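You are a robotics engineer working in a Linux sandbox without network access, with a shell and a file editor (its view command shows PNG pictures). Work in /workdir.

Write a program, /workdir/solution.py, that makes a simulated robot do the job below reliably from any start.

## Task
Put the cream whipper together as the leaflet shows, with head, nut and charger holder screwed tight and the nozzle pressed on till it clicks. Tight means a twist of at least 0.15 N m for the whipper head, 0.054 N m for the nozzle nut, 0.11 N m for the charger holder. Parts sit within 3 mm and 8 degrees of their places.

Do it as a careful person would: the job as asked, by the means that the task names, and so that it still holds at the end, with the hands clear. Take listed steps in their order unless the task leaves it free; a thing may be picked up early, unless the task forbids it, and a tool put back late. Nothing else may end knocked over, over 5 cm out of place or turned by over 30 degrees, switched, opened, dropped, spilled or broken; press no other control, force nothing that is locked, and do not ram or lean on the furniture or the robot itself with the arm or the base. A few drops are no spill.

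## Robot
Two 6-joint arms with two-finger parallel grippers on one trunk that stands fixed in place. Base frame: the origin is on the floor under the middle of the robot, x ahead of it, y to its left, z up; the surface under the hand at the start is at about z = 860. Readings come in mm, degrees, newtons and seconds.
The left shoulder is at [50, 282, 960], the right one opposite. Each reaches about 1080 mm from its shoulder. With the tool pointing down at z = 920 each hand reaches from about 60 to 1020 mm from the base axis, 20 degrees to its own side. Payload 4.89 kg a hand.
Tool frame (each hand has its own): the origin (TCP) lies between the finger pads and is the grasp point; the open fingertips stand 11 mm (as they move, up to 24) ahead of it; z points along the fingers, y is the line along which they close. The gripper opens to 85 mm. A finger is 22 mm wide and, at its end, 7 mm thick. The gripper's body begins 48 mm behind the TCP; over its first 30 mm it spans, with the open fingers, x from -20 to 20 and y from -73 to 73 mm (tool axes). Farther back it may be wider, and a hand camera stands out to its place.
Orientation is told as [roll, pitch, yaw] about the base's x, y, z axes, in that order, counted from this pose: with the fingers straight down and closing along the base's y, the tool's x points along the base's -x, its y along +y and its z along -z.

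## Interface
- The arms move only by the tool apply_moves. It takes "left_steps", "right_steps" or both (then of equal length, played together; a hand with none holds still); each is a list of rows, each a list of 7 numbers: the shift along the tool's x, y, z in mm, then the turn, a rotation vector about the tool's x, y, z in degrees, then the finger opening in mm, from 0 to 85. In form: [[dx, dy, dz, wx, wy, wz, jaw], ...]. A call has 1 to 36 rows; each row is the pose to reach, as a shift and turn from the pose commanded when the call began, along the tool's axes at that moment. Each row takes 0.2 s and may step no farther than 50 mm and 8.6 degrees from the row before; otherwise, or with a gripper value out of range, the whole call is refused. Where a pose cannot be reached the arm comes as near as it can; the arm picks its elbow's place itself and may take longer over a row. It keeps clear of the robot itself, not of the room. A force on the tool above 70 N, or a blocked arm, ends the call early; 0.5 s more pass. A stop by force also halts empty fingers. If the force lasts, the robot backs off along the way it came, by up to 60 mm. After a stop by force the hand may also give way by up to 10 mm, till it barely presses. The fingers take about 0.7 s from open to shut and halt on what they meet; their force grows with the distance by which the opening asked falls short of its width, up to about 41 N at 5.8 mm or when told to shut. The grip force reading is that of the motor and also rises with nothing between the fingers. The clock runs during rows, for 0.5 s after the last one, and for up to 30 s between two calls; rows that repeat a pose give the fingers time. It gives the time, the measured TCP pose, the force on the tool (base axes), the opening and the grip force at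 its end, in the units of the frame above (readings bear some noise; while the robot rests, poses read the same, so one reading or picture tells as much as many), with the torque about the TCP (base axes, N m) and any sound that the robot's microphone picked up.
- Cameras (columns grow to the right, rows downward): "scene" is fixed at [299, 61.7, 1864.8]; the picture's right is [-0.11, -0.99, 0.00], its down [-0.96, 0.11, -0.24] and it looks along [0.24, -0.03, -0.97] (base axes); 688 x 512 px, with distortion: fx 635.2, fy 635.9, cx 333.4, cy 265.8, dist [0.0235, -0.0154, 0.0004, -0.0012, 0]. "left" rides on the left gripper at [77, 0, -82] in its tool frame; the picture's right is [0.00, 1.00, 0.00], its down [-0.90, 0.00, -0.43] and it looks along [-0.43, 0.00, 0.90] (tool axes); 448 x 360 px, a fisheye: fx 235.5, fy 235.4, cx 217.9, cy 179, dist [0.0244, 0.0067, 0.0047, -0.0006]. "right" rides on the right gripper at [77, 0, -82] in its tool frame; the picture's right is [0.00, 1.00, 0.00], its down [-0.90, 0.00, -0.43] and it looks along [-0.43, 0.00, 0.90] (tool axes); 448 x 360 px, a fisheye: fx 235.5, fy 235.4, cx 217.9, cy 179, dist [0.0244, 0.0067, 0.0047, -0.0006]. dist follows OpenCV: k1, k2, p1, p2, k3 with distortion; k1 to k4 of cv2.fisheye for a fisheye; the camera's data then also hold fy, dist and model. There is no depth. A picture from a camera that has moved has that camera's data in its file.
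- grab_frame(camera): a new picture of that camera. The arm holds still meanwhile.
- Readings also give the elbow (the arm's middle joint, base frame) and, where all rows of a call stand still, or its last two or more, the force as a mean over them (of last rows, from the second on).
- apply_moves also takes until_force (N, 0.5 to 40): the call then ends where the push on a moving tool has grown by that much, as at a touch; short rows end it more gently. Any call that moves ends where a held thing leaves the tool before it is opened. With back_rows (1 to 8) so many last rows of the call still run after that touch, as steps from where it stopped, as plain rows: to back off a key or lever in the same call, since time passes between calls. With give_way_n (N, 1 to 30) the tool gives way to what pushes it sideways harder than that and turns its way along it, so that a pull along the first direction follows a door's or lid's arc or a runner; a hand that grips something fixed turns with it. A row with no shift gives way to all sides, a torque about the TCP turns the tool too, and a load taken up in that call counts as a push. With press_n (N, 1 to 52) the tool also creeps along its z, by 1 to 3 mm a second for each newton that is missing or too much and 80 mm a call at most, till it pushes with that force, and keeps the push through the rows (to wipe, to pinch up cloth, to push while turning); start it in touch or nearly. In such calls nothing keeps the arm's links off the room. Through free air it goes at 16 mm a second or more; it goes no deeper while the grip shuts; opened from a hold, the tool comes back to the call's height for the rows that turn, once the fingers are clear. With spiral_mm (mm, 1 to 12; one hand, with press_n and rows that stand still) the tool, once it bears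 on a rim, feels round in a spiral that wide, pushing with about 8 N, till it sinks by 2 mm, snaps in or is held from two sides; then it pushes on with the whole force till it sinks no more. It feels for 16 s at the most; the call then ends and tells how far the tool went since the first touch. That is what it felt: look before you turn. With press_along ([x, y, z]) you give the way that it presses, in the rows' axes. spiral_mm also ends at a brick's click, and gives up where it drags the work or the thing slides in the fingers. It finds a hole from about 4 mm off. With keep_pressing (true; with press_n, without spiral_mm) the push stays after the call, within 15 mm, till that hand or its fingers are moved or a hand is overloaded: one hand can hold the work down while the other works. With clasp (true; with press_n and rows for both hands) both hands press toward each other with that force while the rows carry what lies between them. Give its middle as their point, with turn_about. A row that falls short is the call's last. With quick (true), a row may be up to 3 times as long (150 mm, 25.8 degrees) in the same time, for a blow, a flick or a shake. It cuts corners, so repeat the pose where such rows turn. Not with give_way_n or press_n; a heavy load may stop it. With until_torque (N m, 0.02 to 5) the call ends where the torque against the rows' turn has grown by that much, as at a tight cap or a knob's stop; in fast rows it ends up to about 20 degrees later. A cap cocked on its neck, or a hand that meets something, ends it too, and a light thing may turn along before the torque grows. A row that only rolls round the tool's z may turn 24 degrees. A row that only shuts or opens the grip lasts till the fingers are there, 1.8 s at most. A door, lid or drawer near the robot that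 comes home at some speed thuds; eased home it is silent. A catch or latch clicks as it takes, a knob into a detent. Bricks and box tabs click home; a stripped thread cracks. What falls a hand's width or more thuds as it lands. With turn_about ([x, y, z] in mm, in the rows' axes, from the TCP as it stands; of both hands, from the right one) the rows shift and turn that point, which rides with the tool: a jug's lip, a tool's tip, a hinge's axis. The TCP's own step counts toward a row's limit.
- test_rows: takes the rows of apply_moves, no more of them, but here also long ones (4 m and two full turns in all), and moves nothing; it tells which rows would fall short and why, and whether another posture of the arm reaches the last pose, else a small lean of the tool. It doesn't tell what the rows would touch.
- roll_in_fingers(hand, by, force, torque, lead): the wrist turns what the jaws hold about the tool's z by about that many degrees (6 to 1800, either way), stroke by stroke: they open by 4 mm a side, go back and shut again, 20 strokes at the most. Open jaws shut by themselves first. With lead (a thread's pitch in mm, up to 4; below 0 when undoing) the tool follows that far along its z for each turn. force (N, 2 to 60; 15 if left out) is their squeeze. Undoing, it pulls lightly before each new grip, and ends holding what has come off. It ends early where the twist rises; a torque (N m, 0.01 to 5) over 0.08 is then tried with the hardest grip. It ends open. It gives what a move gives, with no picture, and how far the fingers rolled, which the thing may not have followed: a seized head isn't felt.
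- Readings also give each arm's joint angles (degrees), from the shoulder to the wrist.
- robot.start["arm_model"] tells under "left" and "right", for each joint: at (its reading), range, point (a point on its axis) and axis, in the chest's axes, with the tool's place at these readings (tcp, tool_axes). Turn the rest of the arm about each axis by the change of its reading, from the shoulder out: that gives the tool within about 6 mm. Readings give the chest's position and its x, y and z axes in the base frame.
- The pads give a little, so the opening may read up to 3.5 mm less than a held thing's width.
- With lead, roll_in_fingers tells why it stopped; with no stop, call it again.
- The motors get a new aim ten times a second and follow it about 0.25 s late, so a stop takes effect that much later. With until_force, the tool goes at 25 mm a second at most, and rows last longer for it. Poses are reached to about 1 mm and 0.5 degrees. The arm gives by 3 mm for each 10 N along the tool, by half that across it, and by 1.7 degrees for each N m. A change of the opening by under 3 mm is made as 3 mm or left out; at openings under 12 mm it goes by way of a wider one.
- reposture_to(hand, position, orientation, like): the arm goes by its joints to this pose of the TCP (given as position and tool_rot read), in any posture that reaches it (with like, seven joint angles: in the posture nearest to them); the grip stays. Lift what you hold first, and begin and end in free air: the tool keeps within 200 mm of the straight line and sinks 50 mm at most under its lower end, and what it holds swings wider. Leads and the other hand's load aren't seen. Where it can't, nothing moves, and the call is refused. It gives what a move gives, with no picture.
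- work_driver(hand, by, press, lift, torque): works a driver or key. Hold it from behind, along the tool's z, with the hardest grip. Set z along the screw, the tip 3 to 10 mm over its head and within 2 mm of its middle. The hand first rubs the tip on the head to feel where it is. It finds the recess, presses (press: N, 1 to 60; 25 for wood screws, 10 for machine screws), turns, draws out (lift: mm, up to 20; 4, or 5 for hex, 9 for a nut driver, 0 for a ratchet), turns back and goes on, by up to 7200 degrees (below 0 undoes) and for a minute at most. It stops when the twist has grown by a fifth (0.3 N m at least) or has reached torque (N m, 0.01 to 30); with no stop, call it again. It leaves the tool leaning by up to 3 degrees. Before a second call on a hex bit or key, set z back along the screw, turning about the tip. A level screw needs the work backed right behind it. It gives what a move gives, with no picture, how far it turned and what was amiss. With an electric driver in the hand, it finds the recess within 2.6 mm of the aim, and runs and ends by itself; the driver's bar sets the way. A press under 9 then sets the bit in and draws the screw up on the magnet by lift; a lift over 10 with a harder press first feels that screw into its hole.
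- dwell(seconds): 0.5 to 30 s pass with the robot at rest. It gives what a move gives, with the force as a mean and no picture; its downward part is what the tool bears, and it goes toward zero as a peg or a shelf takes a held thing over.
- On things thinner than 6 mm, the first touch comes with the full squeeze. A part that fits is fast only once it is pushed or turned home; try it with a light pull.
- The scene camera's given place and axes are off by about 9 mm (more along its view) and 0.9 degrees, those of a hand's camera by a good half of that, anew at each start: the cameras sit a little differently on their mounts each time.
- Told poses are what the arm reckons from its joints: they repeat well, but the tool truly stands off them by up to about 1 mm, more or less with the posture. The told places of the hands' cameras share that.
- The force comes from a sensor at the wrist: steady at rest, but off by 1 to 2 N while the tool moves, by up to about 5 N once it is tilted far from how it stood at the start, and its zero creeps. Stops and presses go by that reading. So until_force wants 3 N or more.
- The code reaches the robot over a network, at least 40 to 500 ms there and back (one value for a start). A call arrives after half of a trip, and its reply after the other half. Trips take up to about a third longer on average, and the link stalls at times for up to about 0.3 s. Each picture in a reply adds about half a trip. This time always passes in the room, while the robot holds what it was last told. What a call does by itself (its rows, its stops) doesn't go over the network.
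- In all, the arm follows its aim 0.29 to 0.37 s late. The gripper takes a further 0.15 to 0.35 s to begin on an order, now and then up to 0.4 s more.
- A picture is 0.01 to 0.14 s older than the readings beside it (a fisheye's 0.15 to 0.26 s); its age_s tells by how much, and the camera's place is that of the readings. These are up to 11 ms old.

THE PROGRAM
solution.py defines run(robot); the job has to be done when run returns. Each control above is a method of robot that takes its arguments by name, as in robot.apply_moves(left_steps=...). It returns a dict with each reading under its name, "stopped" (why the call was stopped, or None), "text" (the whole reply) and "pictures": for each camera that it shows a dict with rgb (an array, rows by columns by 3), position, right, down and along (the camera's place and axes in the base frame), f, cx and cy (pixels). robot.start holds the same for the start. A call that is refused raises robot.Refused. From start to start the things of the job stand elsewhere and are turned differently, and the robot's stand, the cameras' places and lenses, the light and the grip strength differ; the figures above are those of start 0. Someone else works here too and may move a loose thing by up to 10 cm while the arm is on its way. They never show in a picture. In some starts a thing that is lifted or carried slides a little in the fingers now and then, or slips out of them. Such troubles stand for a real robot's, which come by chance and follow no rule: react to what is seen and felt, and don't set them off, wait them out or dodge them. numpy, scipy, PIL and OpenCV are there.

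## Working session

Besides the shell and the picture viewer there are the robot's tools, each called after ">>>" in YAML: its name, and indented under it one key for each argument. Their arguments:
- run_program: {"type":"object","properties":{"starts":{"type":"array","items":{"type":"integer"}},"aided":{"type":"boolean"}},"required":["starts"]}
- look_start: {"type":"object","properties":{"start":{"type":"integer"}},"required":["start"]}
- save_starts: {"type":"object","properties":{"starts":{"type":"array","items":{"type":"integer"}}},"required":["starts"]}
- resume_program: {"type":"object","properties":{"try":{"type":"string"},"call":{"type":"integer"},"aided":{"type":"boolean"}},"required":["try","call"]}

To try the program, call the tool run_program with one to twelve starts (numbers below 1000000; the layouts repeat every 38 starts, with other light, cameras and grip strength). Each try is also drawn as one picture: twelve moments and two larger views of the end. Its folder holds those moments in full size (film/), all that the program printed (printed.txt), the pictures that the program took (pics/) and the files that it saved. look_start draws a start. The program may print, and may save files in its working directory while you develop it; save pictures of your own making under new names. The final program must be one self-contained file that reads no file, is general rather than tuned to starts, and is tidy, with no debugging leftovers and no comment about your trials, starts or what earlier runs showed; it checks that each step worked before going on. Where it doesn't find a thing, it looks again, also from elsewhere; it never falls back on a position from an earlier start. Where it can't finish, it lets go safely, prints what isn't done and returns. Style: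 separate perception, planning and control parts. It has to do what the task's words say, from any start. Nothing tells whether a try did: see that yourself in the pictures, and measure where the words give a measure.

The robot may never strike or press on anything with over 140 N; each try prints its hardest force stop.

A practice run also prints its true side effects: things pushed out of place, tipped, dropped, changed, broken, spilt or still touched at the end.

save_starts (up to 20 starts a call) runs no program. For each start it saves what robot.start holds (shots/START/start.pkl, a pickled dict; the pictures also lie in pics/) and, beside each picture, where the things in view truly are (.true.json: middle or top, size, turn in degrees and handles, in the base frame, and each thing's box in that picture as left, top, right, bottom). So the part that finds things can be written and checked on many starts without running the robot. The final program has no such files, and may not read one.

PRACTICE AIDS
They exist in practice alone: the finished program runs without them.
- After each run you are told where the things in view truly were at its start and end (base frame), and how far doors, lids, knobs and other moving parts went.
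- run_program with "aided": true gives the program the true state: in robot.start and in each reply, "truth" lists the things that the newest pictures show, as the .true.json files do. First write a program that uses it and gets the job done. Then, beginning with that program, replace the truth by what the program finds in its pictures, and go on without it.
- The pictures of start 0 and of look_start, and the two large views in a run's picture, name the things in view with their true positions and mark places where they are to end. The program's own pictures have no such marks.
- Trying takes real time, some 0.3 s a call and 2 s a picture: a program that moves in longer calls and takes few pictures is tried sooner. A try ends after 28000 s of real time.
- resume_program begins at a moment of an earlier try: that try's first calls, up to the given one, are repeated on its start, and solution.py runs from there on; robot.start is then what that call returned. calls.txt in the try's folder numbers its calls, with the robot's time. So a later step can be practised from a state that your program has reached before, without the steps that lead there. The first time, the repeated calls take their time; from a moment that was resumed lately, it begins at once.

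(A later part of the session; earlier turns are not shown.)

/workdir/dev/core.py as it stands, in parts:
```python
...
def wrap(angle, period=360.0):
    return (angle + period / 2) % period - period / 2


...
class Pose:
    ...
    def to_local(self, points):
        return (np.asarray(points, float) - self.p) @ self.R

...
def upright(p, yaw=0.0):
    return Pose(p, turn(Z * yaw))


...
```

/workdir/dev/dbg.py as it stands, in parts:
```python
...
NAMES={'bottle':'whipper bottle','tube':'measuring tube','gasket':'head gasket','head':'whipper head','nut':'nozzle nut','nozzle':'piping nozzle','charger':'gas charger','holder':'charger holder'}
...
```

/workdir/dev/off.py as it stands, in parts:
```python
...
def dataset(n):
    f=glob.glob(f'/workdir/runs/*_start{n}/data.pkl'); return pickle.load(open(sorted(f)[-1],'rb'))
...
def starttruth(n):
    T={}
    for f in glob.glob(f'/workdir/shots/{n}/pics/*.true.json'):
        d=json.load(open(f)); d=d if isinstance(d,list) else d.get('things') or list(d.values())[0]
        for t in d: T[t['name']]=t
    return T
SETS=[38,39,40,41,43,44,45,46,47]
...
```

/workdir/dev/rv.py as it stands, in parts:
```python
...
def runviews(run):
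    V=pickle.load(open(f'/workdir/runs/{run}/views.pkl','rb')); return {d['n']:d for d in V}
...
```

>>> run_program:
  starts: [38,39,40,41,42,43,45,46,47,48]
  aided: true

```text
start 38: the program ran to its end; ended at 340 s after 183 calls; force stops 0; side effects: none; picture: runs/032_start38/film.png
truly, at the start (base frame, mm): whipper bottle middle [648.0, -42.0, 939.0], turned -42.0 degrees; measuring tube middle [496.0, -57.0, 898.0], turned -6.0 degrees; head gasket middle [586.0, 216.0, 892.0], turned -101.0 degrees; gas charger middle [545.0, -138.0, 904.0], turned -82.0 degrees; whipper head middle [635.0, 119.0, 894.0], turned 113.0 degrees; nozzle nut middle [454.0, -238.0, 881.0], turned 27.0 degrees; piping nozzle middle [469.0, -198.0, 880.0], turned 129.0 degrees; charger holder middle [636.0, -244.0, 886.0], turned -3.0 degrees; dairy board middle [594.0, -9.0, 875.0], turned -101.0 degrees; walnut middle [716.0, -358.0, 879.0], turned 132.0 degrees; walnut middle [712.0, -397.0, 880.0], turned 86.0 degrees; leaflet middle [834.0, -70.0, 993.0], turned -101.0 degrees; walnut middle [767.0, -363.0, 880.0], turned 111.0 degrees; walnut middle [707.0, -436.0, 880.0], turned 101.0 degrees; walnut middle [747.0, -404.0, 879.0], turned 122.0 degrees; nut tray middle [757.0, -401.0, 875.0], turned 79.0 degrees
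truly, at the end (base frame, mm): whipper bottle middle [648.0, -42.0, 939.0], turned -42.0 degrees; measuring tube middle [496.0, -57.0, 898.0], turned -6.0 degrees; head gasket middle [586.0, 216.0, 892.0], turned -101.0 degrees; gas charger middle [545.0, -138.0, 904.0], turned -82.0 degrees; whipper head middle [636.0, 119.0, 894.0], turned 113.0 degrees; nozzle nut middle [456.0, -241.0, 881.0], turned -62.0 degrees; piping nozzle middle [471.0, -197.0, 880.0], turned 42.0 degrees; charger holder middle [639.0, -244.0, 886.0], turned -2.0 degrees; dairy board middle [594.0, -9.0, 875.0], turned -101.0 degrees; juice glass middle [835.0, 205.0, 903.0], turned 79.0 degrees; leaflet middle [834.0, -70.0, 993.0], turned -101.0 degrees; juice glass middle [854.0, 303.0, 903.0], turned 79.0 degrees; orange half middle [949.0, 188.0, 892.0], turned 79.0 degrees; breakfast board middle [963.0, 260.0, 867.0], turned 79.0 degrees

start 39: the program ran to its end; ended at 344 s after 183 calls; force stops 0; side effects: none; picture: runs/032_start39/film.png
truly, at the start (base frame, mm): whipper bottle middle [510.0, -42.0, 939.0], turned 153.0 degrees; measuring tube middle [409.0, -238.0, 898.0], turned -52.0 degrees; head gasket middle [406.0, 120.0, 892.0], turned -92.0 degrees; gas charger middle [360.0, -294.0, 904.0], turned 168.0 degrees; whipper head middle [525.0, -163.0, 894.0], turned -88.0 degrees; nozzle nut middle [409.0, -316.0, 881.0], turned -16.0 degrees; piping nozzle middle [321.0, -26.0, 880.0], turned 61.0 degrees; charger holder middle [545.0, -315.0, 886.0], turned 40.0 degrees; dairy board middle [448.0, -102.0, 875.0], turned -92.0 degrees
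truly, at the end (base frame, mm): whipper bottle middle [510.0, -42.0, 939.0], turned 153.0 degrees; measuring tube middle [409.0, -238.0, 898.0], turned -52.0 degrees; head gasket middle [406.0, 120.0, 892.0], turned -92.0 degrees; gas charger middle [360.0, -294.0, 904.0], turned 168.0 degrees; whipper head middle [525.0, -164.0, 894.0], turned -97.0 degrees; nozzle nut middle [408.0, -320.0, 881.0], turned -106.0 degrees; piping nozzle middle [323.0, -27.0, 880.0], turned -25.0 degrees; charger holder middle [548.0, -314.0, 886.0], turned 25.0 degrees; leaflet middle [689.0, -111.0, 993.0], turned -92.0 degrees; dairy board middle [448.0, -102.0, 875.0], turned -92.0 degrees; walnut middle [618.0, -414.0, 879.0], turned 141.0 degrees; raclette cheese slice middle [392.0, 501.0, 868.0]; walnut middle [669.0, -411.0, 880.0], turned 120.0 degrees; cheese plate middle [430.0, 499.0, 864.0], turned 88.0 degrees; raclette cheese slice middle [468.0, 498.0, 868.0]; walnut middle [620.0, -453.0, 880.0], turned 95.0 degrees
truly, parts that move: fondue warmer heat dial turns from 0 (shut) to 90 (open) degrees: 0 at the start, 0 to 0 on the way, 0 at the end

start 40: the program ran to its end; ended at 334 s after 182 calls; force stops 0; side effects: none; picture: runs/032_start40/film.png
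truly, at the start (base frame, mm): whipper bottle middle [502.0, 137.0, 939.0], turned 143.0 degrees; measuring tube middle [633.0, 89.0, 898.0], turned -180.0 degrees; head gasket middle [499.0, 309.0, 892.0], turned -89.0 degrees; gas charger middle [572.0, 275.0, 904.0], turned 81.0 degrees; whipper head middle [642.0, 315.0, 894.0], turned -83.0 degrees; nozzle nut middle [642.0, 22.0, 881.0], turned 162.0 degrees; piping nozzle middle [423.0, -178.0, 880.0], turned 80.0 degrees; charger holder middle [435.0, 14.0, 886.0], turned -86.0 degrees; dairy board middle [551.0, 90.0, 875.0], turned -89.0 degrees; juice glass middle [750.0, 336.0, 903.0], turned 90.0 degrees; juice glass middle [750.0, 436.0, 903.0], turned 90.0 degrees
truly, at the end (base frame, mm): whipper bottle middle [502.0, 137.0, 939.0], turned 143.0 degrees; measuring tube middle [633.0, 89.0, 898.0], turned -180.0 degrees; head gasket middle [499.0, 309.0, 892.0], turned -89.0 degrees; gas charger middle [572.0, 275.0, 904.0], turned 81.0 degrees; whipper head middle [642.0, 309.0, 894.0], turned -84.0 degrees; nozzle nut middle [642.0, 22.0, 881.0], turned 162.0 degrees; piping nozzle middle [423.0, -178.0, 880.0], turned 80.0 degrees; charger holder middle [435.0, 14.0, 886.0], turned -86.0 degrees; juice glass middle [750.0, 336.0, 903.0], turned 90.0 degrees; juice glass middle [750.0, 436.0, 903.0], turned 90.0 degrees; dairy board middle [551.0, 90.0, 875.0], turned -89.0 degrees; leaflet middle [800.0, 66.0, 993.0], turned -90.0 degrees; orange half middle [865.0, 426.0, 892.0], turned 90.0 degrees; breakfast board middle [865.0, 414.0, 867.0], turned 90.0 degrees; orange half middle [865.0, 510.0, 892.0], turned 90.0 degrees; raclette pan middle [667.0, 638.0, 871.0], turned 0.0 degrees

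start 41: the program ran to its end; ended at 315 s after 182 calls; force stops 0; side effects: none; picture: runs/032_start41/film.png
truly, at the start (base frame, mm): whipper bottle middle [535.0, 13.0, 939.0], turned -157.0 degrees; measuring tube middle [414.0, 48.0, 898.0], turned -131.0 degrees; head gasket middle [492.0, 187.0, 892.0], turned -100.0 degrees; gas charger middle [535.0, -227.0, 904.0], turned -178.0 degrees; whipper head middle [594.0, 225.0, 894.0], turned 10.0 degrees; nozzle nut middle [404.0, -117.0, 881.0], turned -143.0 degrees; piping nozzle middle [471.0, -177.0, 880.0], turned 63.0 degrees; charger holder middle [554.0, -320.0, 886.0], turned 177.0 degrees; juice glass middle [737.0, 192.0, 903.0], turned 80.0 degrees; juice glass middle [755.0, 291.0, 903.0], turned 80.0 degrees; dairy board middle [501.0, -39.0, 875.0], turned -100.0 degrees
truly, at the end (base frame, mm): whipper bottle middle [535.0, 13.0, 939.0], turned -157.0 degrees; measuring tube middle [414.0, 48.0, 898.0], turned -131.0 degrees; head gasket middle [492.0, 187.0, 892.0], turned -100.0 degrees; gas charger middle [535.0, -227.0, 904.0], turned -178.0 degrees; whipper head middle [601.0, 225.0, 894.0], turned 7.0 degrees; nozzle nut middle [402.0, -114.0, 881.0], turned 127.0 degrees; piping nozzle middle [469.0, -176.0, 880.0], turned 155.0 degrees; charger holder middle [552.0, -315.0, 886.0], turned 105.0 degrees; juice glass middle [737.0, 192.0, 903.0], turned 80.0 degrees; juice glass middle [755.0, 291.0, 903.0], turned 80.0 degrees; orange half middle [851.0, 177.0, 892.0], turned 80.0 degrees; orange half middle [866.0, 260.0, 892.0], turned 80.0 degrees; breakfast board middle [864.0, 248.0, 867.0], turned 80.0 degrees; dairy board middle [501.0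, -39.0, 875.0], turned -100.0 degrees; leaflet middle [739.0, -82.0, 993.0], turned -100.0 degrees; orange half middle [882.0, 344.0, 892.0], turned 80.0 degrees

start 42: the program ran to its end; ended at 334 s after 182 calls; force stops 0; side effects: none; picture: runs/032_start42/film.png
truly, at the start (base frame, mm): whipper bottle middle [581.0, 209.0, 939.0], turned 98.0 degrees; measuring tube middle [414.0, 261.0, 898.0], turned 26.0 degrees; head gasket middle [438.0, 355.0, 892.0], turned -82.0 degrees; gas charger middle [359.0, 273.0, 892.0], turned -53.0 degrees; whipper head middle [518.0, 381.0, 894.0], turned 49.0 degrees; nozzle nut middle [426.0, 38.0, 881.0], turned 83.0 degrees; piping nozzle middle [471.0, 18.0, 880.0], turned 50.0 degrees; charger holder middle [486.0, -124.0, 886.0], turned 71.0 degrees; juice glass middle [654.0, 538.0, 903.0], turned 98.0 degrees; juice glass middle [668.0, 439.0, 903.0], turned 98.0 degrees; raclette cheese slice middle [431.0, 738.0, 868.0]; raclette cheese slice middle [356.0, 727.0, 868.0]; cheese plate middle [393.0, 733.0, 864.0], turned 98.0 degrees; raclette pan middle [542.0, 725.0, 871.0], turned 8.0 degrees
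truly, at the end (base frame, mm): whipper bottle middle [581.0, 209.0, 939.0], turned 98.0 degrees; measuring tube middle [414.0, 261.0, 898.0], turned 26.0 degrees; head gasket middle [438.0, 355.0, 892.0], turned -82.0 degrees; gas charger middle [359.0, 273.0, 892.0], turned -53.0 degrees; whipper head middle [518.0, 376.0, 894.0], turned 54.0 degrees; nozzle nut middle [429.0, 38.0, 881.0], turned -2.0 degrees; piping nozzle middle [473.0, 17.0, 880.0], turned -30.0 degrees; charger holder middle [486.0, -119.0, 886.0], turned 92.0 degrees; juice glass middle [668.0, 439.0, 903.0], turned 98.0 degrees; juice glass middle [654.0, 538.0, 903.0], turned 98.0 degrees; dairy board middle [519.0, 144.0, 875.0], turned -82.0 degrees; leaflet middle [758.0, 179.0, 993.0], turned -82.0 degrees; orange half middle [781.0, 460.0, 892.0], turned 98.0 degrees; orange half middle [769.0, 544.0, 892.0], turned 98.0 degrees; breakfast board middle [771.0, 532.0, 867.0], turned 98.0 degrees; orange half middle [757.0, 628.0, 892.0], turned 98.0 degrees

start 43: the program ran to its end; ended at 323 s after 162 calls; force stops 0; side effects: none; picture: runs/032_start43/film.png
truly, at the start (base frame, mm): whipper bottle middle [447.0, -64.0, 939.0], turned -29.0 degrees; measuring tube middle [309.0, -28.0, 898.0], turned 9.0 degrees; head gasket middle [385.0, 122.0, 892.0], turned -93.0 degrees; gas charger middle [385.0, -259.0, 904.0], turned -42.0 degrees; whipper head middle [468.0, 93.0, 894.0], turned -75.0 degrees; nozzle nut middle [303.0, -77.0, 881.0], turned -179.0 degrees; piping nozzle middle [471.0, -366.0, 880.0], turned 33.0 degrees; charger holder middle [501.0, -169.0, 886.0], turned 60.0 degrees; walnut middle [591.0, -415.0, 879.0], turned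 140.0 degrees; dairy board middle [424.0, -101.0, 875.0], turned -93.0 degrees; walnut middle [592.0, -454.0, 880.0], turned 94.0 degrees; juice glass middle [627.0, 160.0, 903.0], turned 87.0 degrees; walnut middle [642.0, -412.0, 880.0], turned 119.0 degrees; leaflet middle [665.0, -113.0, 993.0], turned -93.0 degrees; walnut middle [593.0, -493.0, 880.0], turned 109.0 degrees
truly, at the end (base frame, mm): whipper bottle middle [447.0, -64.0, 939.0], turned -29.0 degrees; measuring tube middle [309.0, -28.0, 898.0], turned 9.0 degrees; head gasket middle [385.0, 122.0, 892.0], turned -93.0 degrees; gas charger middle [385.0, -259.0, 904.0], turned -42.0 degrees; whipper head middle [463.0, 91.0, 894.0], turned -79.0 degrees; nozzle nut middle [303.0, -81.0, 881.0], turned -88.0 degrees; piping nozzle middle [473.0, -368.0, 880.0], turned -56.0 degrees; charger holder middle [505.0, -165.0, 886.0], turned 42.0 degrees; juice glass middle [627.0, 160.0, 903.0], turned 87.0 degrees; dairy board middle [424.0, -101.0, 875.0], turned -93.0 degrees; juice glass middle [632.0, 260.0, 903.0], turned 87.0 degrees; leaflet middle [665.0, -113.0, 993.0], turned -93.0 degrees; orange half middle [746.0, 244.0, 892.0], turned 87.0 degrees; breakfast board middle [746.0, 232.0, 867.0], turned 87.0 degrees; walnut middle [592.0, -454.0, 880.0], turned 94.0 degrees; walnut middle [591.0, -415.0, 879.0], turned 140.0 degrees

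start 45: the program ran to its end; ended at 320 s after 182 calls; force stops 0; side effects: none; picture: runs/032_start45/film.png
truly, at the start (base frame, mm): whipper bottle middle [525.0, 98.0, 939.0], turned 41.0 degrees; measuring tube middle [405.0, 176.0, 898.0], turned 61.0 degrees; head gasket middle [481.0, 256.0, 892.0], turned -90.0 degrees; gas charger middle [433.0, -108.0, 904.0], turned 8.0 degrees; whipper head middle [614.0, 257.0, 894.0], turned -179.0 degrees; nozzle nut middle [528.0, -104.0, 881.0], turned -47.0 degrees; piping nozzle middle [455.0, -234.0, 880.0], turned 54.0 degrees; charger holder middle [409.0, -50.0, 886.0], turned -150.0 degrees; dairy board middle [531.0, 36.0, 875.0], turned -90.0 degrees; juice glass middle [722.0, 306.0, 903.0], turned 90.0 degrees; juice glass middle [722.0, 406.0, 903.0], turned 90.0 degrees; walnut middle [712.0, -270.0, 879.0], turned 143.0 degrees; leaflet middle [773.0, 36.0, 993.0], turned -90.0 degrees
truly, at the end (base frame, mm): whipper bottle middle [525.0, 98.0, 939.0], turned 41.0 degrees; measuring tube middle [405.0, 176.0, 898.0], turned 61.0 degrees; head gasket middle [481.0, 256.0, 892.0], turned -90.0 degrees; gas charger middle [433.0, -108.0, 904.0], turned 8.0 degrees; whipper head middle [622.0, 258.0, 894.0], turned -180.0 degrees; nozzle nut middle [525.0, -106.0, 881.0], turned -138.0 degrees; piping nozzle middle [454.0, -233.0, 880.0], turned 144.0 degrees; charger holder middle [406.0, -45.0, 885.0], turned 120.0 degrees; juice glass middle [722.0, 306.0, 903.0], turned 90.0 degrees; juice glass middle [722.0, 406.0, 903.0], turned 90.0 degrees; orange half middle [837.0, 310.0, 892.0], turned 90.0 degrees; leaflet middle [773.0, 36.0, 993.0], turned -90.0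 degrees; orange half middle [837.0, 395.0, 892.0], turned 90.0 degrees; breakfast board middle [837.0, 383.0, 867.0], turned 90.0 degrees; dairy board middle [531.0, 36.0, 875.0], turned -90.0 degrees; orange half middle [837.0, 480.0, 892.0], turned 90.0 degrees

start 46: the program ran to its end; ended at 355 s after 182 calls; force stops 0; side effects: cw nut on the floor; picture: runs/032_start46/film.png
truly, at the start (base frame, mm): whipper bottle middle [524.0, 65.0, 939.0], turned -148.0 degrees; measuring tube middle [614.0, 176.0, 898.0], turned 36.0 degrees; head gasket middle [466.0, 328.0, 892.0], turned -85.0 degrees; gas charger middle [570.0, -130.0, 904.0], turned -33.0 degrees; whipper head middle [418.0, 139.0, 894.0], turned -9.0 degrees; nozzle nut middle [431.0, -164.0, 881.0], turned -48.0 degrees; piping nozzle middle [459.0, -97.0, 880.0], turned 21.0 degrees; charger holder middle [514.0, -46.0, 886.0], turned 127.0 degrees; dairy board middle [536.0, 113.0, 875.0], turned -85.0 degrees
truly, at the end (base frame, mm): whipper bottle middle [524.0, 65.0, 939.0], turned -148.0 degrees; measuring tube middle [614.0, 176.0, 898.0], turned 36.0 degrees; head gasket middle [466.0, 328.0, 892.0], turned -85.0 degrees; gas charger middle [570.0, -130.0, 904.0], turned -33.0 degrees; whipper head middle [418.0, 139.0, 894.0], turned -9.0 degrees; piping nozzle middle [459.0, -95.0, 880.0], turned 111.0 degrees; charger holder middle [510.0, -50.0, 886.0], turned -139.0 degrees; dairy board middle [536.0, 113.0, 875.0], turned -85.0 degrees; leaflet middle [776.0, 135.0, 993.0], turned -85.0 degrees; juice glass middle [701.0, 399.0, 903.0], turned 95.0 degrees

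start 47: the program ran to its end; ended at 262 s after 164 calls; force stops 0; side effects: none; picture: runs/032_start47/film.png
truly, at the start (base frame, mm): whipper bottle middle [565.0, 118.0, 939.0], turned 84.0 degrees; measuring tube middle [596.0, 193.0, 898.0], turned -109.0 degrees; head gasket middle [573.0, 288.0, 892.0], turned -94.0 degrees; gas charger middle [478.0, 80.0, 904.0], turned -151.0 degrees; whipper head middle [685.0, 126.0, 894.0], turned 121.0 degrees; nozzle nut middle [695.0, -126.0, 881.0], turned -157.0 degrees; piping nozzle middle [594.0, -158.0, 880.0], turned 15.0 degrees; charger holder middle [673.0, -69.0, 886.0], turned 155.0 degrees; dairy board middle [607.0, 65.0, 875.0], turned -94.0 degrees
truly, at the end (base frame, mm): whipper bottle middle [565.0, 118.0, 939.0], turned 84.0 degrees; measuring tube middle [596.0, 193.0, 898.0], turned -109.0 degrees; head gasket middle [573.0, 288.0, 892.0], turned -94.0 degrees; gas charger middle [478.0, 80.0, 904.0], turned -151.0 degrees; whipper head middle [664.0, 17.0, 894.0], turned 88.0 degrees; nozzle nut middle [696.0, -130.0, 881.0], turned -66.0 degrees; piping nozzle middle [594.0, -160.0, 880.0], turned -77.0 degrees; charger holder middle [670.0, -68.0, 886.0], turned 152.0 degrees; dairy board middle [607.0, 65.0, 875.0], turned -94.0 degrees; leaflet middle [848.0, 49.0, 993.0], turned -94.0 degrees; walnut middle [768.0, -252.0, 879.0], turned 139.0 degrees; walnut middle [819.0, -251.0, 880.0], turned 118.0 degrees; walnut middle [768.0, -291.0, 880.0], turned 93.0 degrees; walnut middle [854.0, -252.0, 879.0], turned 111.0 degrees; walnut middle [804.0, -294.0, 879.0], turned 129.0 degrees; nut tray middle [813.0, -290.0, 875.0], turned 86.0 degrees

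start 48: the program ran to its end; ended at 355 s after 183 calls; force stops 0; side effects: none; picture: runs/032_start48/film.png
truly, at the start (base frame, mm): whipper bottle middle [641.0, -40.0, 939.0], turned 162.0 degrees; measuring tube middle [611.0, -168.0, 898.0], turned 72.0 degrees; head gasket middle [562.0, 246.0, 892.0], turned -92.0 degrees; gas charger middle [508.0, 147.0, 904.0], turned -121.0 degrees; whipper head middle [677.0, 74.0, 894.0], turned 134.0 degrees; nozzle nut middle [535.0, -179.0, 881.0], turned -148.0 degrees; piping nozzle middle [666.0, -250.0, 880.0], turned 81.0 degrees; charger holder middle [486.0, 32.0, 886.0], turned 44.0 degrees; walnut middle [775.0, -307.0, 879.0], turned 141.0 degrees; walnut middle [776.0, -346.0, 880.0], turned 94.0 degrees; walnut middle [778.0, -385.0, 880.0], turned 110.0 degrees; dairy board middle [604.0, 24.0, 875.0], turned -92.0 degrees; walnut middle [813.0, -348.0, 879.0], turned 131.0 degrees; walnut middle [826.0, -304.0, 880.0], turned 120.0 degrees; juice glass middle [805.0, 268.0, 903.0], turned 88.0 degrees; walnut middle [810.0, -387.0, 879.0], turned 103.0 degrees
truly, at the end (base frame, mm): whipper bottle middle [641.0, -40.0, 939.0], turned 162.0 degrees; measuring tube middle [611.0, -168.0, 898.0], turned 72.0 degrees; head gasket middle [562.0, 246.0, 892.0], turned -92.0 degrees; gas charger middle [508.0, 147.0, 904.0], turned -121.0 degrees; whipper head middle [679.0, 71.0, 894.0], turned 134.0 degrees; nozzle nut middle [533.0, -176.0, 881.0], turned 121.0 degrees; piping nozzle middle [668.0, -251.0, 880.0], turned -4.0 degrees; charger holder middle [491.0, 30.0, 886.0], turned -23.0 degrees; leaflet middle [846.0, -4.0, 993.0], turned -92.0 degrees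; dairy board middle [604.0, 24.0, 875.0], turned -92.0 degrees; juice glass middle [805.0, 268.0, 903.0], turned 88.0 degrees; orange half middle [921.0, 268.0, 892.0], turned 88.0 degrees; juice glass middle [809.0, 367.0, 903.0], turned 88.0 degrees; orange half middle [924.0, 353.0, 892.0], turned 88.0 degrees; breakfast board middle [923.0, 341.0, 867.0], turned 88.0 degrees; walnut middle [775.0, -307.0, 879.0], turned 141.0 degrees
```

```bash
cd /workdir; for s in 38 39 40 41 42 43 45 46 47 48; do echo == $s $(wc -l < runs/032_start$s/log.txt); grep -v "| \. | \. | \. | \. | \. | \.$" runs/032_start$s/log.txt | cut -c1-200 ; done; grep -n "thud" runs/032_start46/calls.txt | head
```

```text
== 38 9
== 39 9
0 t15 w58.0 f49.1 | . | . | [ 0.2 -1.4 -0.3] t1 | . | . | [-0.4 -0.4  3.5] t2
5 t203 w58.0 f49.2 | . | . | . | [0.4 2.2 1.2] t1 | . | .
== 40 9
== 41 9
0 t14 w58.0 f46.5 | [ 1.4  0.1 -0.4] t0 | . | . | . | . | .
6 t220 w58.0 f46.4 | . | . | [-1.9  0.4 -0.5] t0 | . | . | [1.  0.2 1.7] t1
8 t289 w58.0 f46.5 | . | . | [-1.4  0.3 -0.3] t0 | [ 1.5 -0.1  0.1] t0 | . | .
== 42 9
0 t16 w58.0 f46.4 | [-1.  -1.5 -0.3] t0 | . | . | . | . | .
3 t125 w58.0 f47.0 | . | . | [ 0.3 -1.9  1.5] t1 | . | . | .
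== 43 9
1 t55 w58.0 f36.8 | . stopped in row 5 (left hand): the held thing left the tool; the 
4 t154 w58.0 f36.7 | . stopped in row 5 (left hand): the held thing left the tool; the 
5 t171 w58.0 f36.2 | . | . | . | [-0.5 -0.7  1.8] t1 | . | .
== 45 9
3 t120 w58.0 f43.8 | . | . | [-1.6  0.3 -0.2] t0 | . | . | .
4 t154 w58.0 f43.1 | [-0.1  1.4 -0.6] t0 | . | [-0.2 -1.5  0.5] t0 | [-0.1  2.  -0.2] t0 | . | .
5 t189 w58.0 f43.2 | . | . | . | . | [ 0.7  1.4 -0.6] t0 | .
8 t293 w58.0 f43.8 | . | . | . | . | . | [ 0.8  1.4 -0.3] t0
== 46 9
== 47 9
1 t46 w58.1 f43.0 | . stopped in row 4 (left hand): the held thing left the tool; the 
2 t60 w58.1 f43.5 | . | . | . | . | . | [ 0.5 -1.8  0.4] t1
5 t157 w58.1 f44.0 | . | . | . | [ 0.7 -1.3 -0.2] t0 | . | .
8 t254 w58.1 f43.0 | . | . stopped in row 5 (left hand): the held thing left the tool; the 
== 48 9
```

View /workdir/runs/032_start46/film.png

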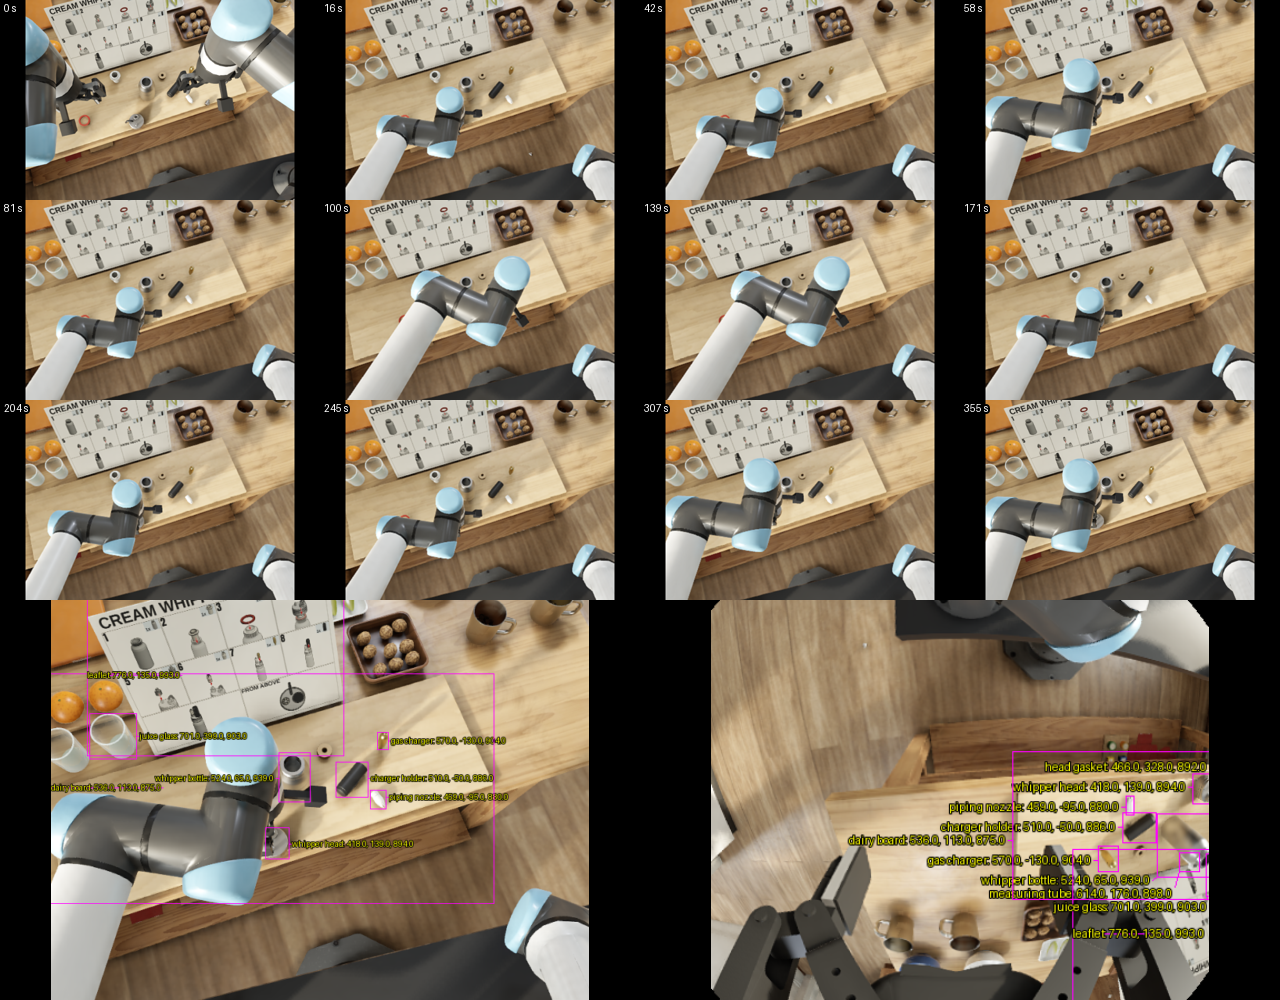

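```bash
cd /workdir
python3 - <<'EOF'
exec(open('/workdir/dev/rv.py').read())
D=dataset(46)
for d in D[:12]:
    t=[t for t in (d['truth'].values() if isinstance(d['truth'],dict) else d['truth']) if t['name']=='nozzle nut']
    print(d['tag'],d['arm'],t and t[0]['centre'])
for n in range(20):
    T=starttruth(n); b=T.get('dairy board')
    if not b: print(n,'no board'); continue
    B=upright(b['centre'],b['yaw']+90)
    print(n,{k:tuple(int(v) for v in B.to_local(T[N]['centre'])[:2]) for k,N in NAMES.items() if N in T})
EOF
ls runs/032_start46/film; head -12 runs/032_start46/calls.txt | cut -c1-150
```

```text
scene scene [431.0, -164.0, 881.0]
survey left [431.0, -164.0, 881.0]
survey left [431.0, -164.0, 881.0]
survey left [431.0, -164.0, 881.0]
bottle left [431.0, -164.0, 881.0]
bottle left [431.0, -164.0, 881.0]
bottle left [431.0, -164.0, 881.0]
tube left [431.0, -164.0, 881.0]
tube left [431.0, -164.0, 881.0]
gasket left [431.0, -164.0, 881.0]
gasket left [431.0, -164.0, 881.0]
head left [431.0, -164.0, 881.0]
0 {'bottle': (59, -22), 'tube': (-87, -65), 'gasket': (-50, 219), 'head': (15, 133), 'nut': (-93, -251), 'nozzle': (-86, -209), 'charger': (-23, -135), 'holder': (86, -222)}
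1 {'bottle': (59, 62), 'tube': (-34, -137), 'gasket': (-49, 220), 'head': (79, -58), 'nut': (-31, -215), 'nozzle': (-129, 71), 'charger': (-81, -194), 'holder': (104, -209)}
2 no board
3 {'bottle': (24, 57), 'tube': (-100, 70), 'gasket': (-48, 221), 'head': (45, 276), 'nut': (-81, -93), 'nozzle': (-5, -141), 'charger': (66, -179), 'holder': (100, -267)}
4 {'bottle': (70, 55), 'tube': (-87, 130), 'gasket': (-50, 220), 'head': (31, 234), 'nut': (-106, -92), 'nozzle': (-65, -118), 'charger': (-140, 150), 'holder': (-69, -260)}
5 no board
6 {'bottle': (-59, -67), 'tube': (-120, 20), 'gasket': (-51, 219), 'head': (79, 253), 'nut': (-109, -231), 'nozzle': (22, -107), 'charger': (76, -67), 'holder': (90, -239)}
7 {'bottle': (-6, 62), 'tube': (-126, 140), 'gasket': (-50, 220), 'head': (83, 221), 'nut': (-3, -140), 'nozzle': (-76, -270), 'charger': (-98, -144), 'holder': (-122, -86)}
8 {'bottle': (-16, -46), 'tube': (83, 55), 'gasket': (-51, 219), 'head': (-115, 36), 'nut': (-128, -266), 'nozzle': (-95, -202), 'charger': (12, -245), 'holder': (-35, -156)}
9 {'bottle': (-45, 49), 'tube': (-19, 126), 'gasket': (-49, 220), 'head': (73, 66), 'nut': (101, -184), 'nozzle': (2, -223), 'charger': (-129, 5), 'holder': (75, -129)}
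10 {'bottle': (39, -62), 'tube': (13, -191), 'gasket': (-49, 220), 'head': (71, 52), 'nut': (-61, -205), 'nozzle': (71, -271), 'charger': (-100, 119), 'holder': (-118, 3)}
11 {'bottle': (-36, -59), 'tube': (-83, 32), 'gasket': (-50, 219), 'head': (45, 215), 'nut': (17, -272), 'nozzle': (-88, -260), 'charger': (-3, -227), 'holder': (-127, -187)}
12 {'bottle': (-24, 93), 'tube': (25, 239), 'gasket': (-51, 219), 'head': (89, 115), 'nut': (-131, -267), 'nozzle': (-20, -105), 'charger': (-102, 49), 'holder': (63, -164)}
13 {'bottle': (45, -55), 'tube': (-102, 89), 'gasket': (-51, 219), 'head': (65, 183), 'nut': (-100, 19), 'nozzle': (25, -154), 'charger': (-20, -264), 'holder': (-73, -76)}
14 {'bottle': (31, -21), 'tube': (-87, -75), 'gasket': (-51, 219), 'head': (71, 202), 'nut': (-129, 100), 'nozzle': (-85, 44), 'charger': (-21, 126), 'holder': (1, -173)}
15 {'bottle': (-46, -92), 'tube': (-111, 99), 'gasket': (-52, 219), 'head': (75, 181), 'nut': (7, -172), 'nozzle': (101, -216), 'charger': (86, 97), 'holder': (85, -89)}
16 {'bottle': (9, -57), 'tube': (-22, -140), 'gasket': (-47, 221), 'head': (73, 224), 'nut': (89, -252), 'nozzle': (-124, -275), 'charger': (108, -161), 'holder': (-96, -136)}
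17 {'bottle': (-30, 54), 'tube': (-117, -26), 'gasket': (-50, 219), 'head': (79, 180), 'nut': (-122, -102), 'nozzle': (-7, -250), 'charger': (-103, 44), 'holder': (80, -81)}
18 {'bottle': (-55, 30), 'tube': (-72, 149), 'gasket': (-49, 219), 'head': (32, 238), 'nut': (83, -224), 'nozzle': (-16, -128), 'charger': (79, -61), 'holder': (-110, -81)}
19 {'bottle': (-61, 18), 'tube': (57, 265), 'gasket': (-51, 219), 'head': (85, -54), 'nut': (-55, -183), 'nozzle': (-95, -175), 'charger': (-121, 111), 'holder': (88, 30)}
00_0s.png
01_16s.png
02_42s.png
03_58s.png
04_81s.png
05_100s.png
06_139s.png
07_171s.png
08_204s.png
09_245s.png
10_307s.png
11_355s.png
1 2.8 s apply_moves
2 4.8 s apply_moves
3 5.1 s grab_frame
4 6.7 s apply_moves
5 10.8 s apply_moves
6 14.1 s apply_moves
7 16.1 s apply_moves
8 17.4 s apply_moves
9 17.7 s grab_frame
10 19.7 s apply_moves
11 19.9 s grab_frame
12 22.7 s apply_moves
```

```bash
cd /workdir && python3 - <<'EOF'
exec(open('/workdir/dev/rv.py').read())
for n in SETS:
    D=dataset(n); last={}
    print('==',n)
    for i,d in enumerate(D):
        for t in (d['truth'].values() if isinstance(d['truth'],dict) else d['truth']):
            if t['name'] in ('nozzle nut','piping nozzle','charger holder'):
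                k=(tuple(t['centre']),t['yaw'])
                if t['name'] in last and k!=last[t['name']]: print(i,d['tag'],d['arm'],d['tool'] and np.round(d['tool'][0]),t['name'],last[t['name']],'->',k)
                last[t['name']]=k
EOF
sed -n 1,42p dev/collect.py | cut -c1-220
```

```text
== 38
== 39
== 40
== 41
== 43
== 44
== 45
== 46
== 47
def run(robot):
    link=Link(robot); L,R=Arm(link,'left'),Arm(link,'right'); data=[]; T={}
    def note():
        for t in link.readings.get('truth') or []: T[t['name']]=t
    def shot(a,tag):
        name=a.name if a else 'scene'
        pic=link.call('grab_frame',camera=name)['pictures'][name]; note()
        data.append(dict(tag=tag,arm=name,pic=pic,tool=a and (a.pose.p,a.pose.R),opening=a.opening if a else 0,truth={k:dict(v) for k,v in T.items()}))
    def home(a):
        s=1 if a.name=='left' else -1
        a.move(a.aim.at_height(max(1130,a.pose.p[2])),tool_pose([330,s*450,1200],0))
    def neutral(a,p):
        return a.kinematics.solve(tool_pose(p,0))[5]*(-1 if a.name=='left' else 1)
    def roll(a,yaw):
        d=bearing(-a.aim.R[:,0]); n=neutral(a,a.aim.p); d=wrap(d-n)-wrap(yaw-n)
        a.follow(spin(a,d,23))
    note()
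    try:
        home(L); home(R); shot(None,'scene')
        b=T['dairy board']; board=upright([*b['centre'][:2],872],b['yaw']); bp=np.array(T['whipper bottle']['centre'])
        for a,s in ((L,-1),(R,1)):
            for i,al in enumerate((330,200,65)):
                g=tool_pose(board.to_world([s*al,0,203]),board.yaw+90)
                a.move(*([g.at_height(1130)] if i==0 else []),g); shot(a,'survey')
            p=[*bp[:2],1042]; n=neutral(a,p); g=tool_pose(p,n); a.move(g.at_height(1075),g)
            for y in (0,-120,120):
                if y: roll(a,n+y)
                shot(a,'bottle')
            a.move(a.aim.at_height(1075))
            for k,nm in NAMES.items():
                t=T.get(nm)
                if k=='bottle' or t is None: continue
                c=np.array(t['centre'])
                if (board.to_local(c)[0]>0)!=(s>0): continue
                p=[*c[:2],t['foot_top_z'][1]+45]; n=board.yaw+90
                if flat_distance(c,bp)<150: p[2]=1045
                if flat_distance(c,T[NAMES['charger']]['centre'])<90: p[2]=max(p[2],965)
                g=tool_pose(p,n-50); a.move(a.aim.at_height(1075),g.at_height(1075),g); shot(a,k); roll(a,n+50); shot(a,k)
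            home(a)
        shot(None,'scene2')
    finally:
        pickle.dump(data,open('data.pkl','wb')); print(len(data))
```

```bash
cd /workdir && python3 - <<'EOF'
exec(open('/workdir/dev/rv.py').read())
for n in SETS:
    D=dataset(n); last={}
    for i,d in enumerate(D):
        for t in (d['truth'].values() if isinstance(d['truth'],dict) else d['truth']):
                k=(tuple(t['centre']),t.get('yaw'))
                if t['name'] in NAMES.values() and t['name'] in last and k!=last[t['name']]: print(n,i,d['tag'],d['arm'],d['tool'] and np.round(d['tool'][0]),t['name'],last[t['name']],'->',k)
                last[t['name']]=k
EOF
grep -h "TRUTH" runs/028_start38/log.txt | head -8 | cut -c1-160;  grep -h "TRUTH" runs/028_start40/log.txt | head -8| cut -c1-160; sed -n 14,30p runs/028_start38/log.txt | cut -c1-200
```

```text
[42 95]    TRUTH nozzle nut [454.0, -238.0, 881.0] -> [456.0, -241.0, 881.0] tilt 90
[42 95]    TRUTH piping nozzle [469.0, -198.0, 880.0] -> [471.0, -196.0, 880.0] tilt 90
[42 95]    TRUTH charger holder [636.0, -244.0, 886.0] -> [643.0, -244.0, 886.0] tilt 89
[43 97]    TRUTH charger holder [643.0, -244.0, 886.0] -> [639.0, -244.0, 886.0] tilt 90
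[78 177]    TRUTH head gasket [648.0, -41.0, 1020.0] -> [649.0, -41.0, 1011.0] tilt 0
[394 940]    TRUTH whipper head [651.0, -40.0, 1019.0] -> [652.0, -43.0, 1019.0] tilt 0
[394 940]    TRUTH nozzle nut [645.0, -58.0, 1040.0] -> [648.0, -61.0, 1040.0] tilt 0
[394 940]    TRUTH piping nozzle [645.0, -58.0, 1062.0] -> [648.0, -61.0, 1062.0] tilt 0
[31 75]    TRUTH measuring tube [633.0, 89.0, 898.0] -> [629.0, 152.0, 898.0] tilt 0
[94 208]    TRUTH head gasket [503.0, 137.0, 1020.0] -> [502.0, 138.0, 1011.0] tilt 0
[248 588]    TRUTH nozzle nut [642.0, 22.0, 881.0] -> [639.0, 11.0, 881.0] tilt 90
[352 845]    TRUTH whipper bottle [504.0, 136.0, 940.0] -> [501.0, 136.0, 940.0] tilt 1
[352 845]    TRUTH measuring tube [504.0, 136.0, 991.0] -> [500.0, 137.0, 992.0] tilt 1
[352 845]    TRUTH head gasket [504.0, 137.0, 1011.0] -> [500.0, 138.0, 1012.0] tilt 1
[352 845]    TRUTH whipper head [509.0, 130.0, 1019.0] -> [505.0, 131.0, 1020.0] tilt 1
[354 848]    TRUTH measuring tube [500.0, 137.0, 992.0] -> [502.0, 134.0, 991.0] tilt 0
[31 57] adjust_mount [-4.65  0.38 -2.38  0.01  0.09  0.07] (0.2s)
[31 57] adjust_mount [-2.31 -0.54 -3.22  0.2   0.25  0.28] (0.1s)
[31 57] > fit tube
[31 57] > fetch tube
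[31 57] plan_handling tube right merit 12.7 [495.9 -56.3 940.4] yaw30 ax[ 0.  0. -1.] -> None (0.8s)
[32 73]   mv r 1 [329.6, -449.6, 1200.0] 0.0 F [0.3, 0.2, -0.3] Tz -0.02 w 60.3 
[37 85] recognise [35, 37] 0.64 tube [495.3 -55.7 872. ] yaw0 tilt0.0 | true d[-0.7  1.3] z[872.0, 924.0] tilt0 (0.0s)
[37 85] plan_handling tube right merit 12.6 [495.3 -55.7 940.4] yaw30 ax[ 0.  0. -1.] -> None (0.4s)
[37 85] > take tube
[38 88]   mv r 1 [496.0, -56.8, 959.0] -30.0 F [0.0, 0.1, -0.2] Tz 0.01 w 42.4 
[40 92]   mv r 6 until_for=6 [495.5, -56.1, 940.7] 29.9 F [0.5, -0.2, 0.7] Tz 0.0 w 42.4 
[41 92] track [41] 0.50 tube [495.4 -55.9 872. ] yaw0 tilt0.0 | true d[-0.6  1.1] z[872.0, 924.0] tilt0 (0.0s)
[42 95]    TRUTH nozzle nut [454.0, -238.0, 881.0] -> [456.0, -241.0, 881.0] tilt 90
[42 95]    TRUTH piping nozzle [469.0, -198.0, 880.0] -> [471.0, -196.0, 880.0] tilt 90
[42 95]    TRUTH charger holder [636.0, -244.0, 886.0] -> [643.0, -244.0, 886.0] tilt 89
[42 95]   mv r 1 [495.6, -56.0, 940.8] 29.9 F [0.0, 0.4, 0.1] Tz 0.02 w 28.3 
[43 97]    TRUTH charger holder [643.0, -244.0, 886.0] -> [639.0, -244.0, 886.0] tilt 90
```

```bash
cd /workdir && python3 - <<'EOF'
exec(open('/workdir/dev/rv.py').read())
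for run in ('029_start42','028_start38'):
    last=None
    for n,d in runviews(run).items():
        T=d['truth']
        k=tuple(T[NAMES[x]]['yaw'] for x in('bottle','head')) if all(NAMES[x] in T for x in ('bottle','head')) else None
        if k!=last: print(run,n,d['fitted'][-1],k, k and wrap(k[1]-k[0])); last=k
EOF
grep -n "until_tor\|> \(fit\|tighten\|steady\)" runs/029_start42/log.txt | cut -c1-210 | head -40; ls runs/029_start42/pics | wc -l
```

```text
16:[29 54] > fit tube
44:[56 132] > fit gasket
76:[92 202] > fit head
94:[111 253]   mv l 29 press_n=12 until_tor=0.12 [580.9, 209.9, 1028.5] -174.7 F [-1.2, 0.4, 8.8] Tz 0.05 w 58.0 
100:[118 274]   mv l 29 press_n=12 until_tor=0.12 [581.9, 209.3, 1026.1] -175.0 F [0.3, 1.6, 13.5] Tz 0.04 w 58.0 
106:[125 297]   mv l 29 press_n=12 until_tor=0.12 [581.6, 209.5, 1024.0] -167.4 F [-0.3, 1.9, 0.5] Tz -0.01 w 58.0 stopped in row 28 (left hand): the torque gre
112:[134 314] > tighten head
114:[134 314] > steady
127:[151 359] > fit nut
159:[188 459]   mv l 29 press_n=5 until_tor=0.07 [570.5, 221.6, 1060.6] -173.9 F [-1.6, 0.3, 6.8] Tz 0.03 w 17.6 
165:[195 479]   mv l 29 press_n=5 until_tor=0.07 [570.7, 221.6, 1062.0] -174.4 F [-1.7, 0.2, 6.9] Tz 0.04 w 17.6 
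171:[202 501]   mv l 28 press_n=5 until_tor=0.07 [570.9, 221.6, 1062.5] -173.9 F [0.3, 1.4, 4.9] Tz 0.03 w 17.6 
177:[209 519]   mv l 29 press_n=5 until_tor=0.07 [570.7, 221.8, 1061.5] -174.2 F [-1.3, 1.3, 5.0] Tz 0.03 w 17.6 
189:[216 539]   mv l 28 press_n=5 until_tor=0.07 [571.0, 221.9, 1061.7] -173.8 F [-0.9, 1.6, 4.2] Tz 0.01 w 17.6 
201:[223 557]   mv l 28 press_n=5 until_tor=0.07 [570.6, 221.8, 1061.0] -173.8 F [-0.2, 1.2, 4.1] Tz 0.01 w 17.6 
211:[230 575]   mv l 29 press_n=5 until_tor=0.07 [570.8, 221.9, 1061.2] -99.3 F [-0.7, -1.4, 0.9] Tz 0.0 w 17.6 stopped in row 24 (left hand): the torque gre
243:[251 617] > tighten nut
245:[251 617] > steady
264:[275 667] > fit nozzle
302:[323 771] > fit charger
326:[349 827] > fit holder
359:[392 946]   mv l 29 press_n=10 until_tor=0.12 [588.3, 198.8, 1112.1] -176.0 F [-1.3, 0.2, 9.4] Tz 0.03 w 28.8 
365:[399 965]   mv l 29 press_n=10 until_tor=0.12 [588.0, 198.5, 1110.3] -176.1 F [-0.6, 0.3, 8.9] Tz 0.01 w 28.4 
371:[406 984]   mv l 29 press_n=10 until_tor=0.12 [587.8, 197.8, 1108.2] -176.0 F [-1.0, 0.9, 11.8] Tz 0.03 w 28.8 
379:[413 1001]   mv l 29 press_n=10 until_tor=0.12 [588.4, 198.1, 1109.2] 81.3 F [-0.6, 0.4, 0.3] Tz -0.02 w 28.8 stopped in row 9 (left hand): the torque grew
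385:[422 1016] > tighten holder
387:[422 1016] > steady
172Traceback (most recent call last):
  File "<stdin>", line 7, in <module>
IndexError: list index out of range
```

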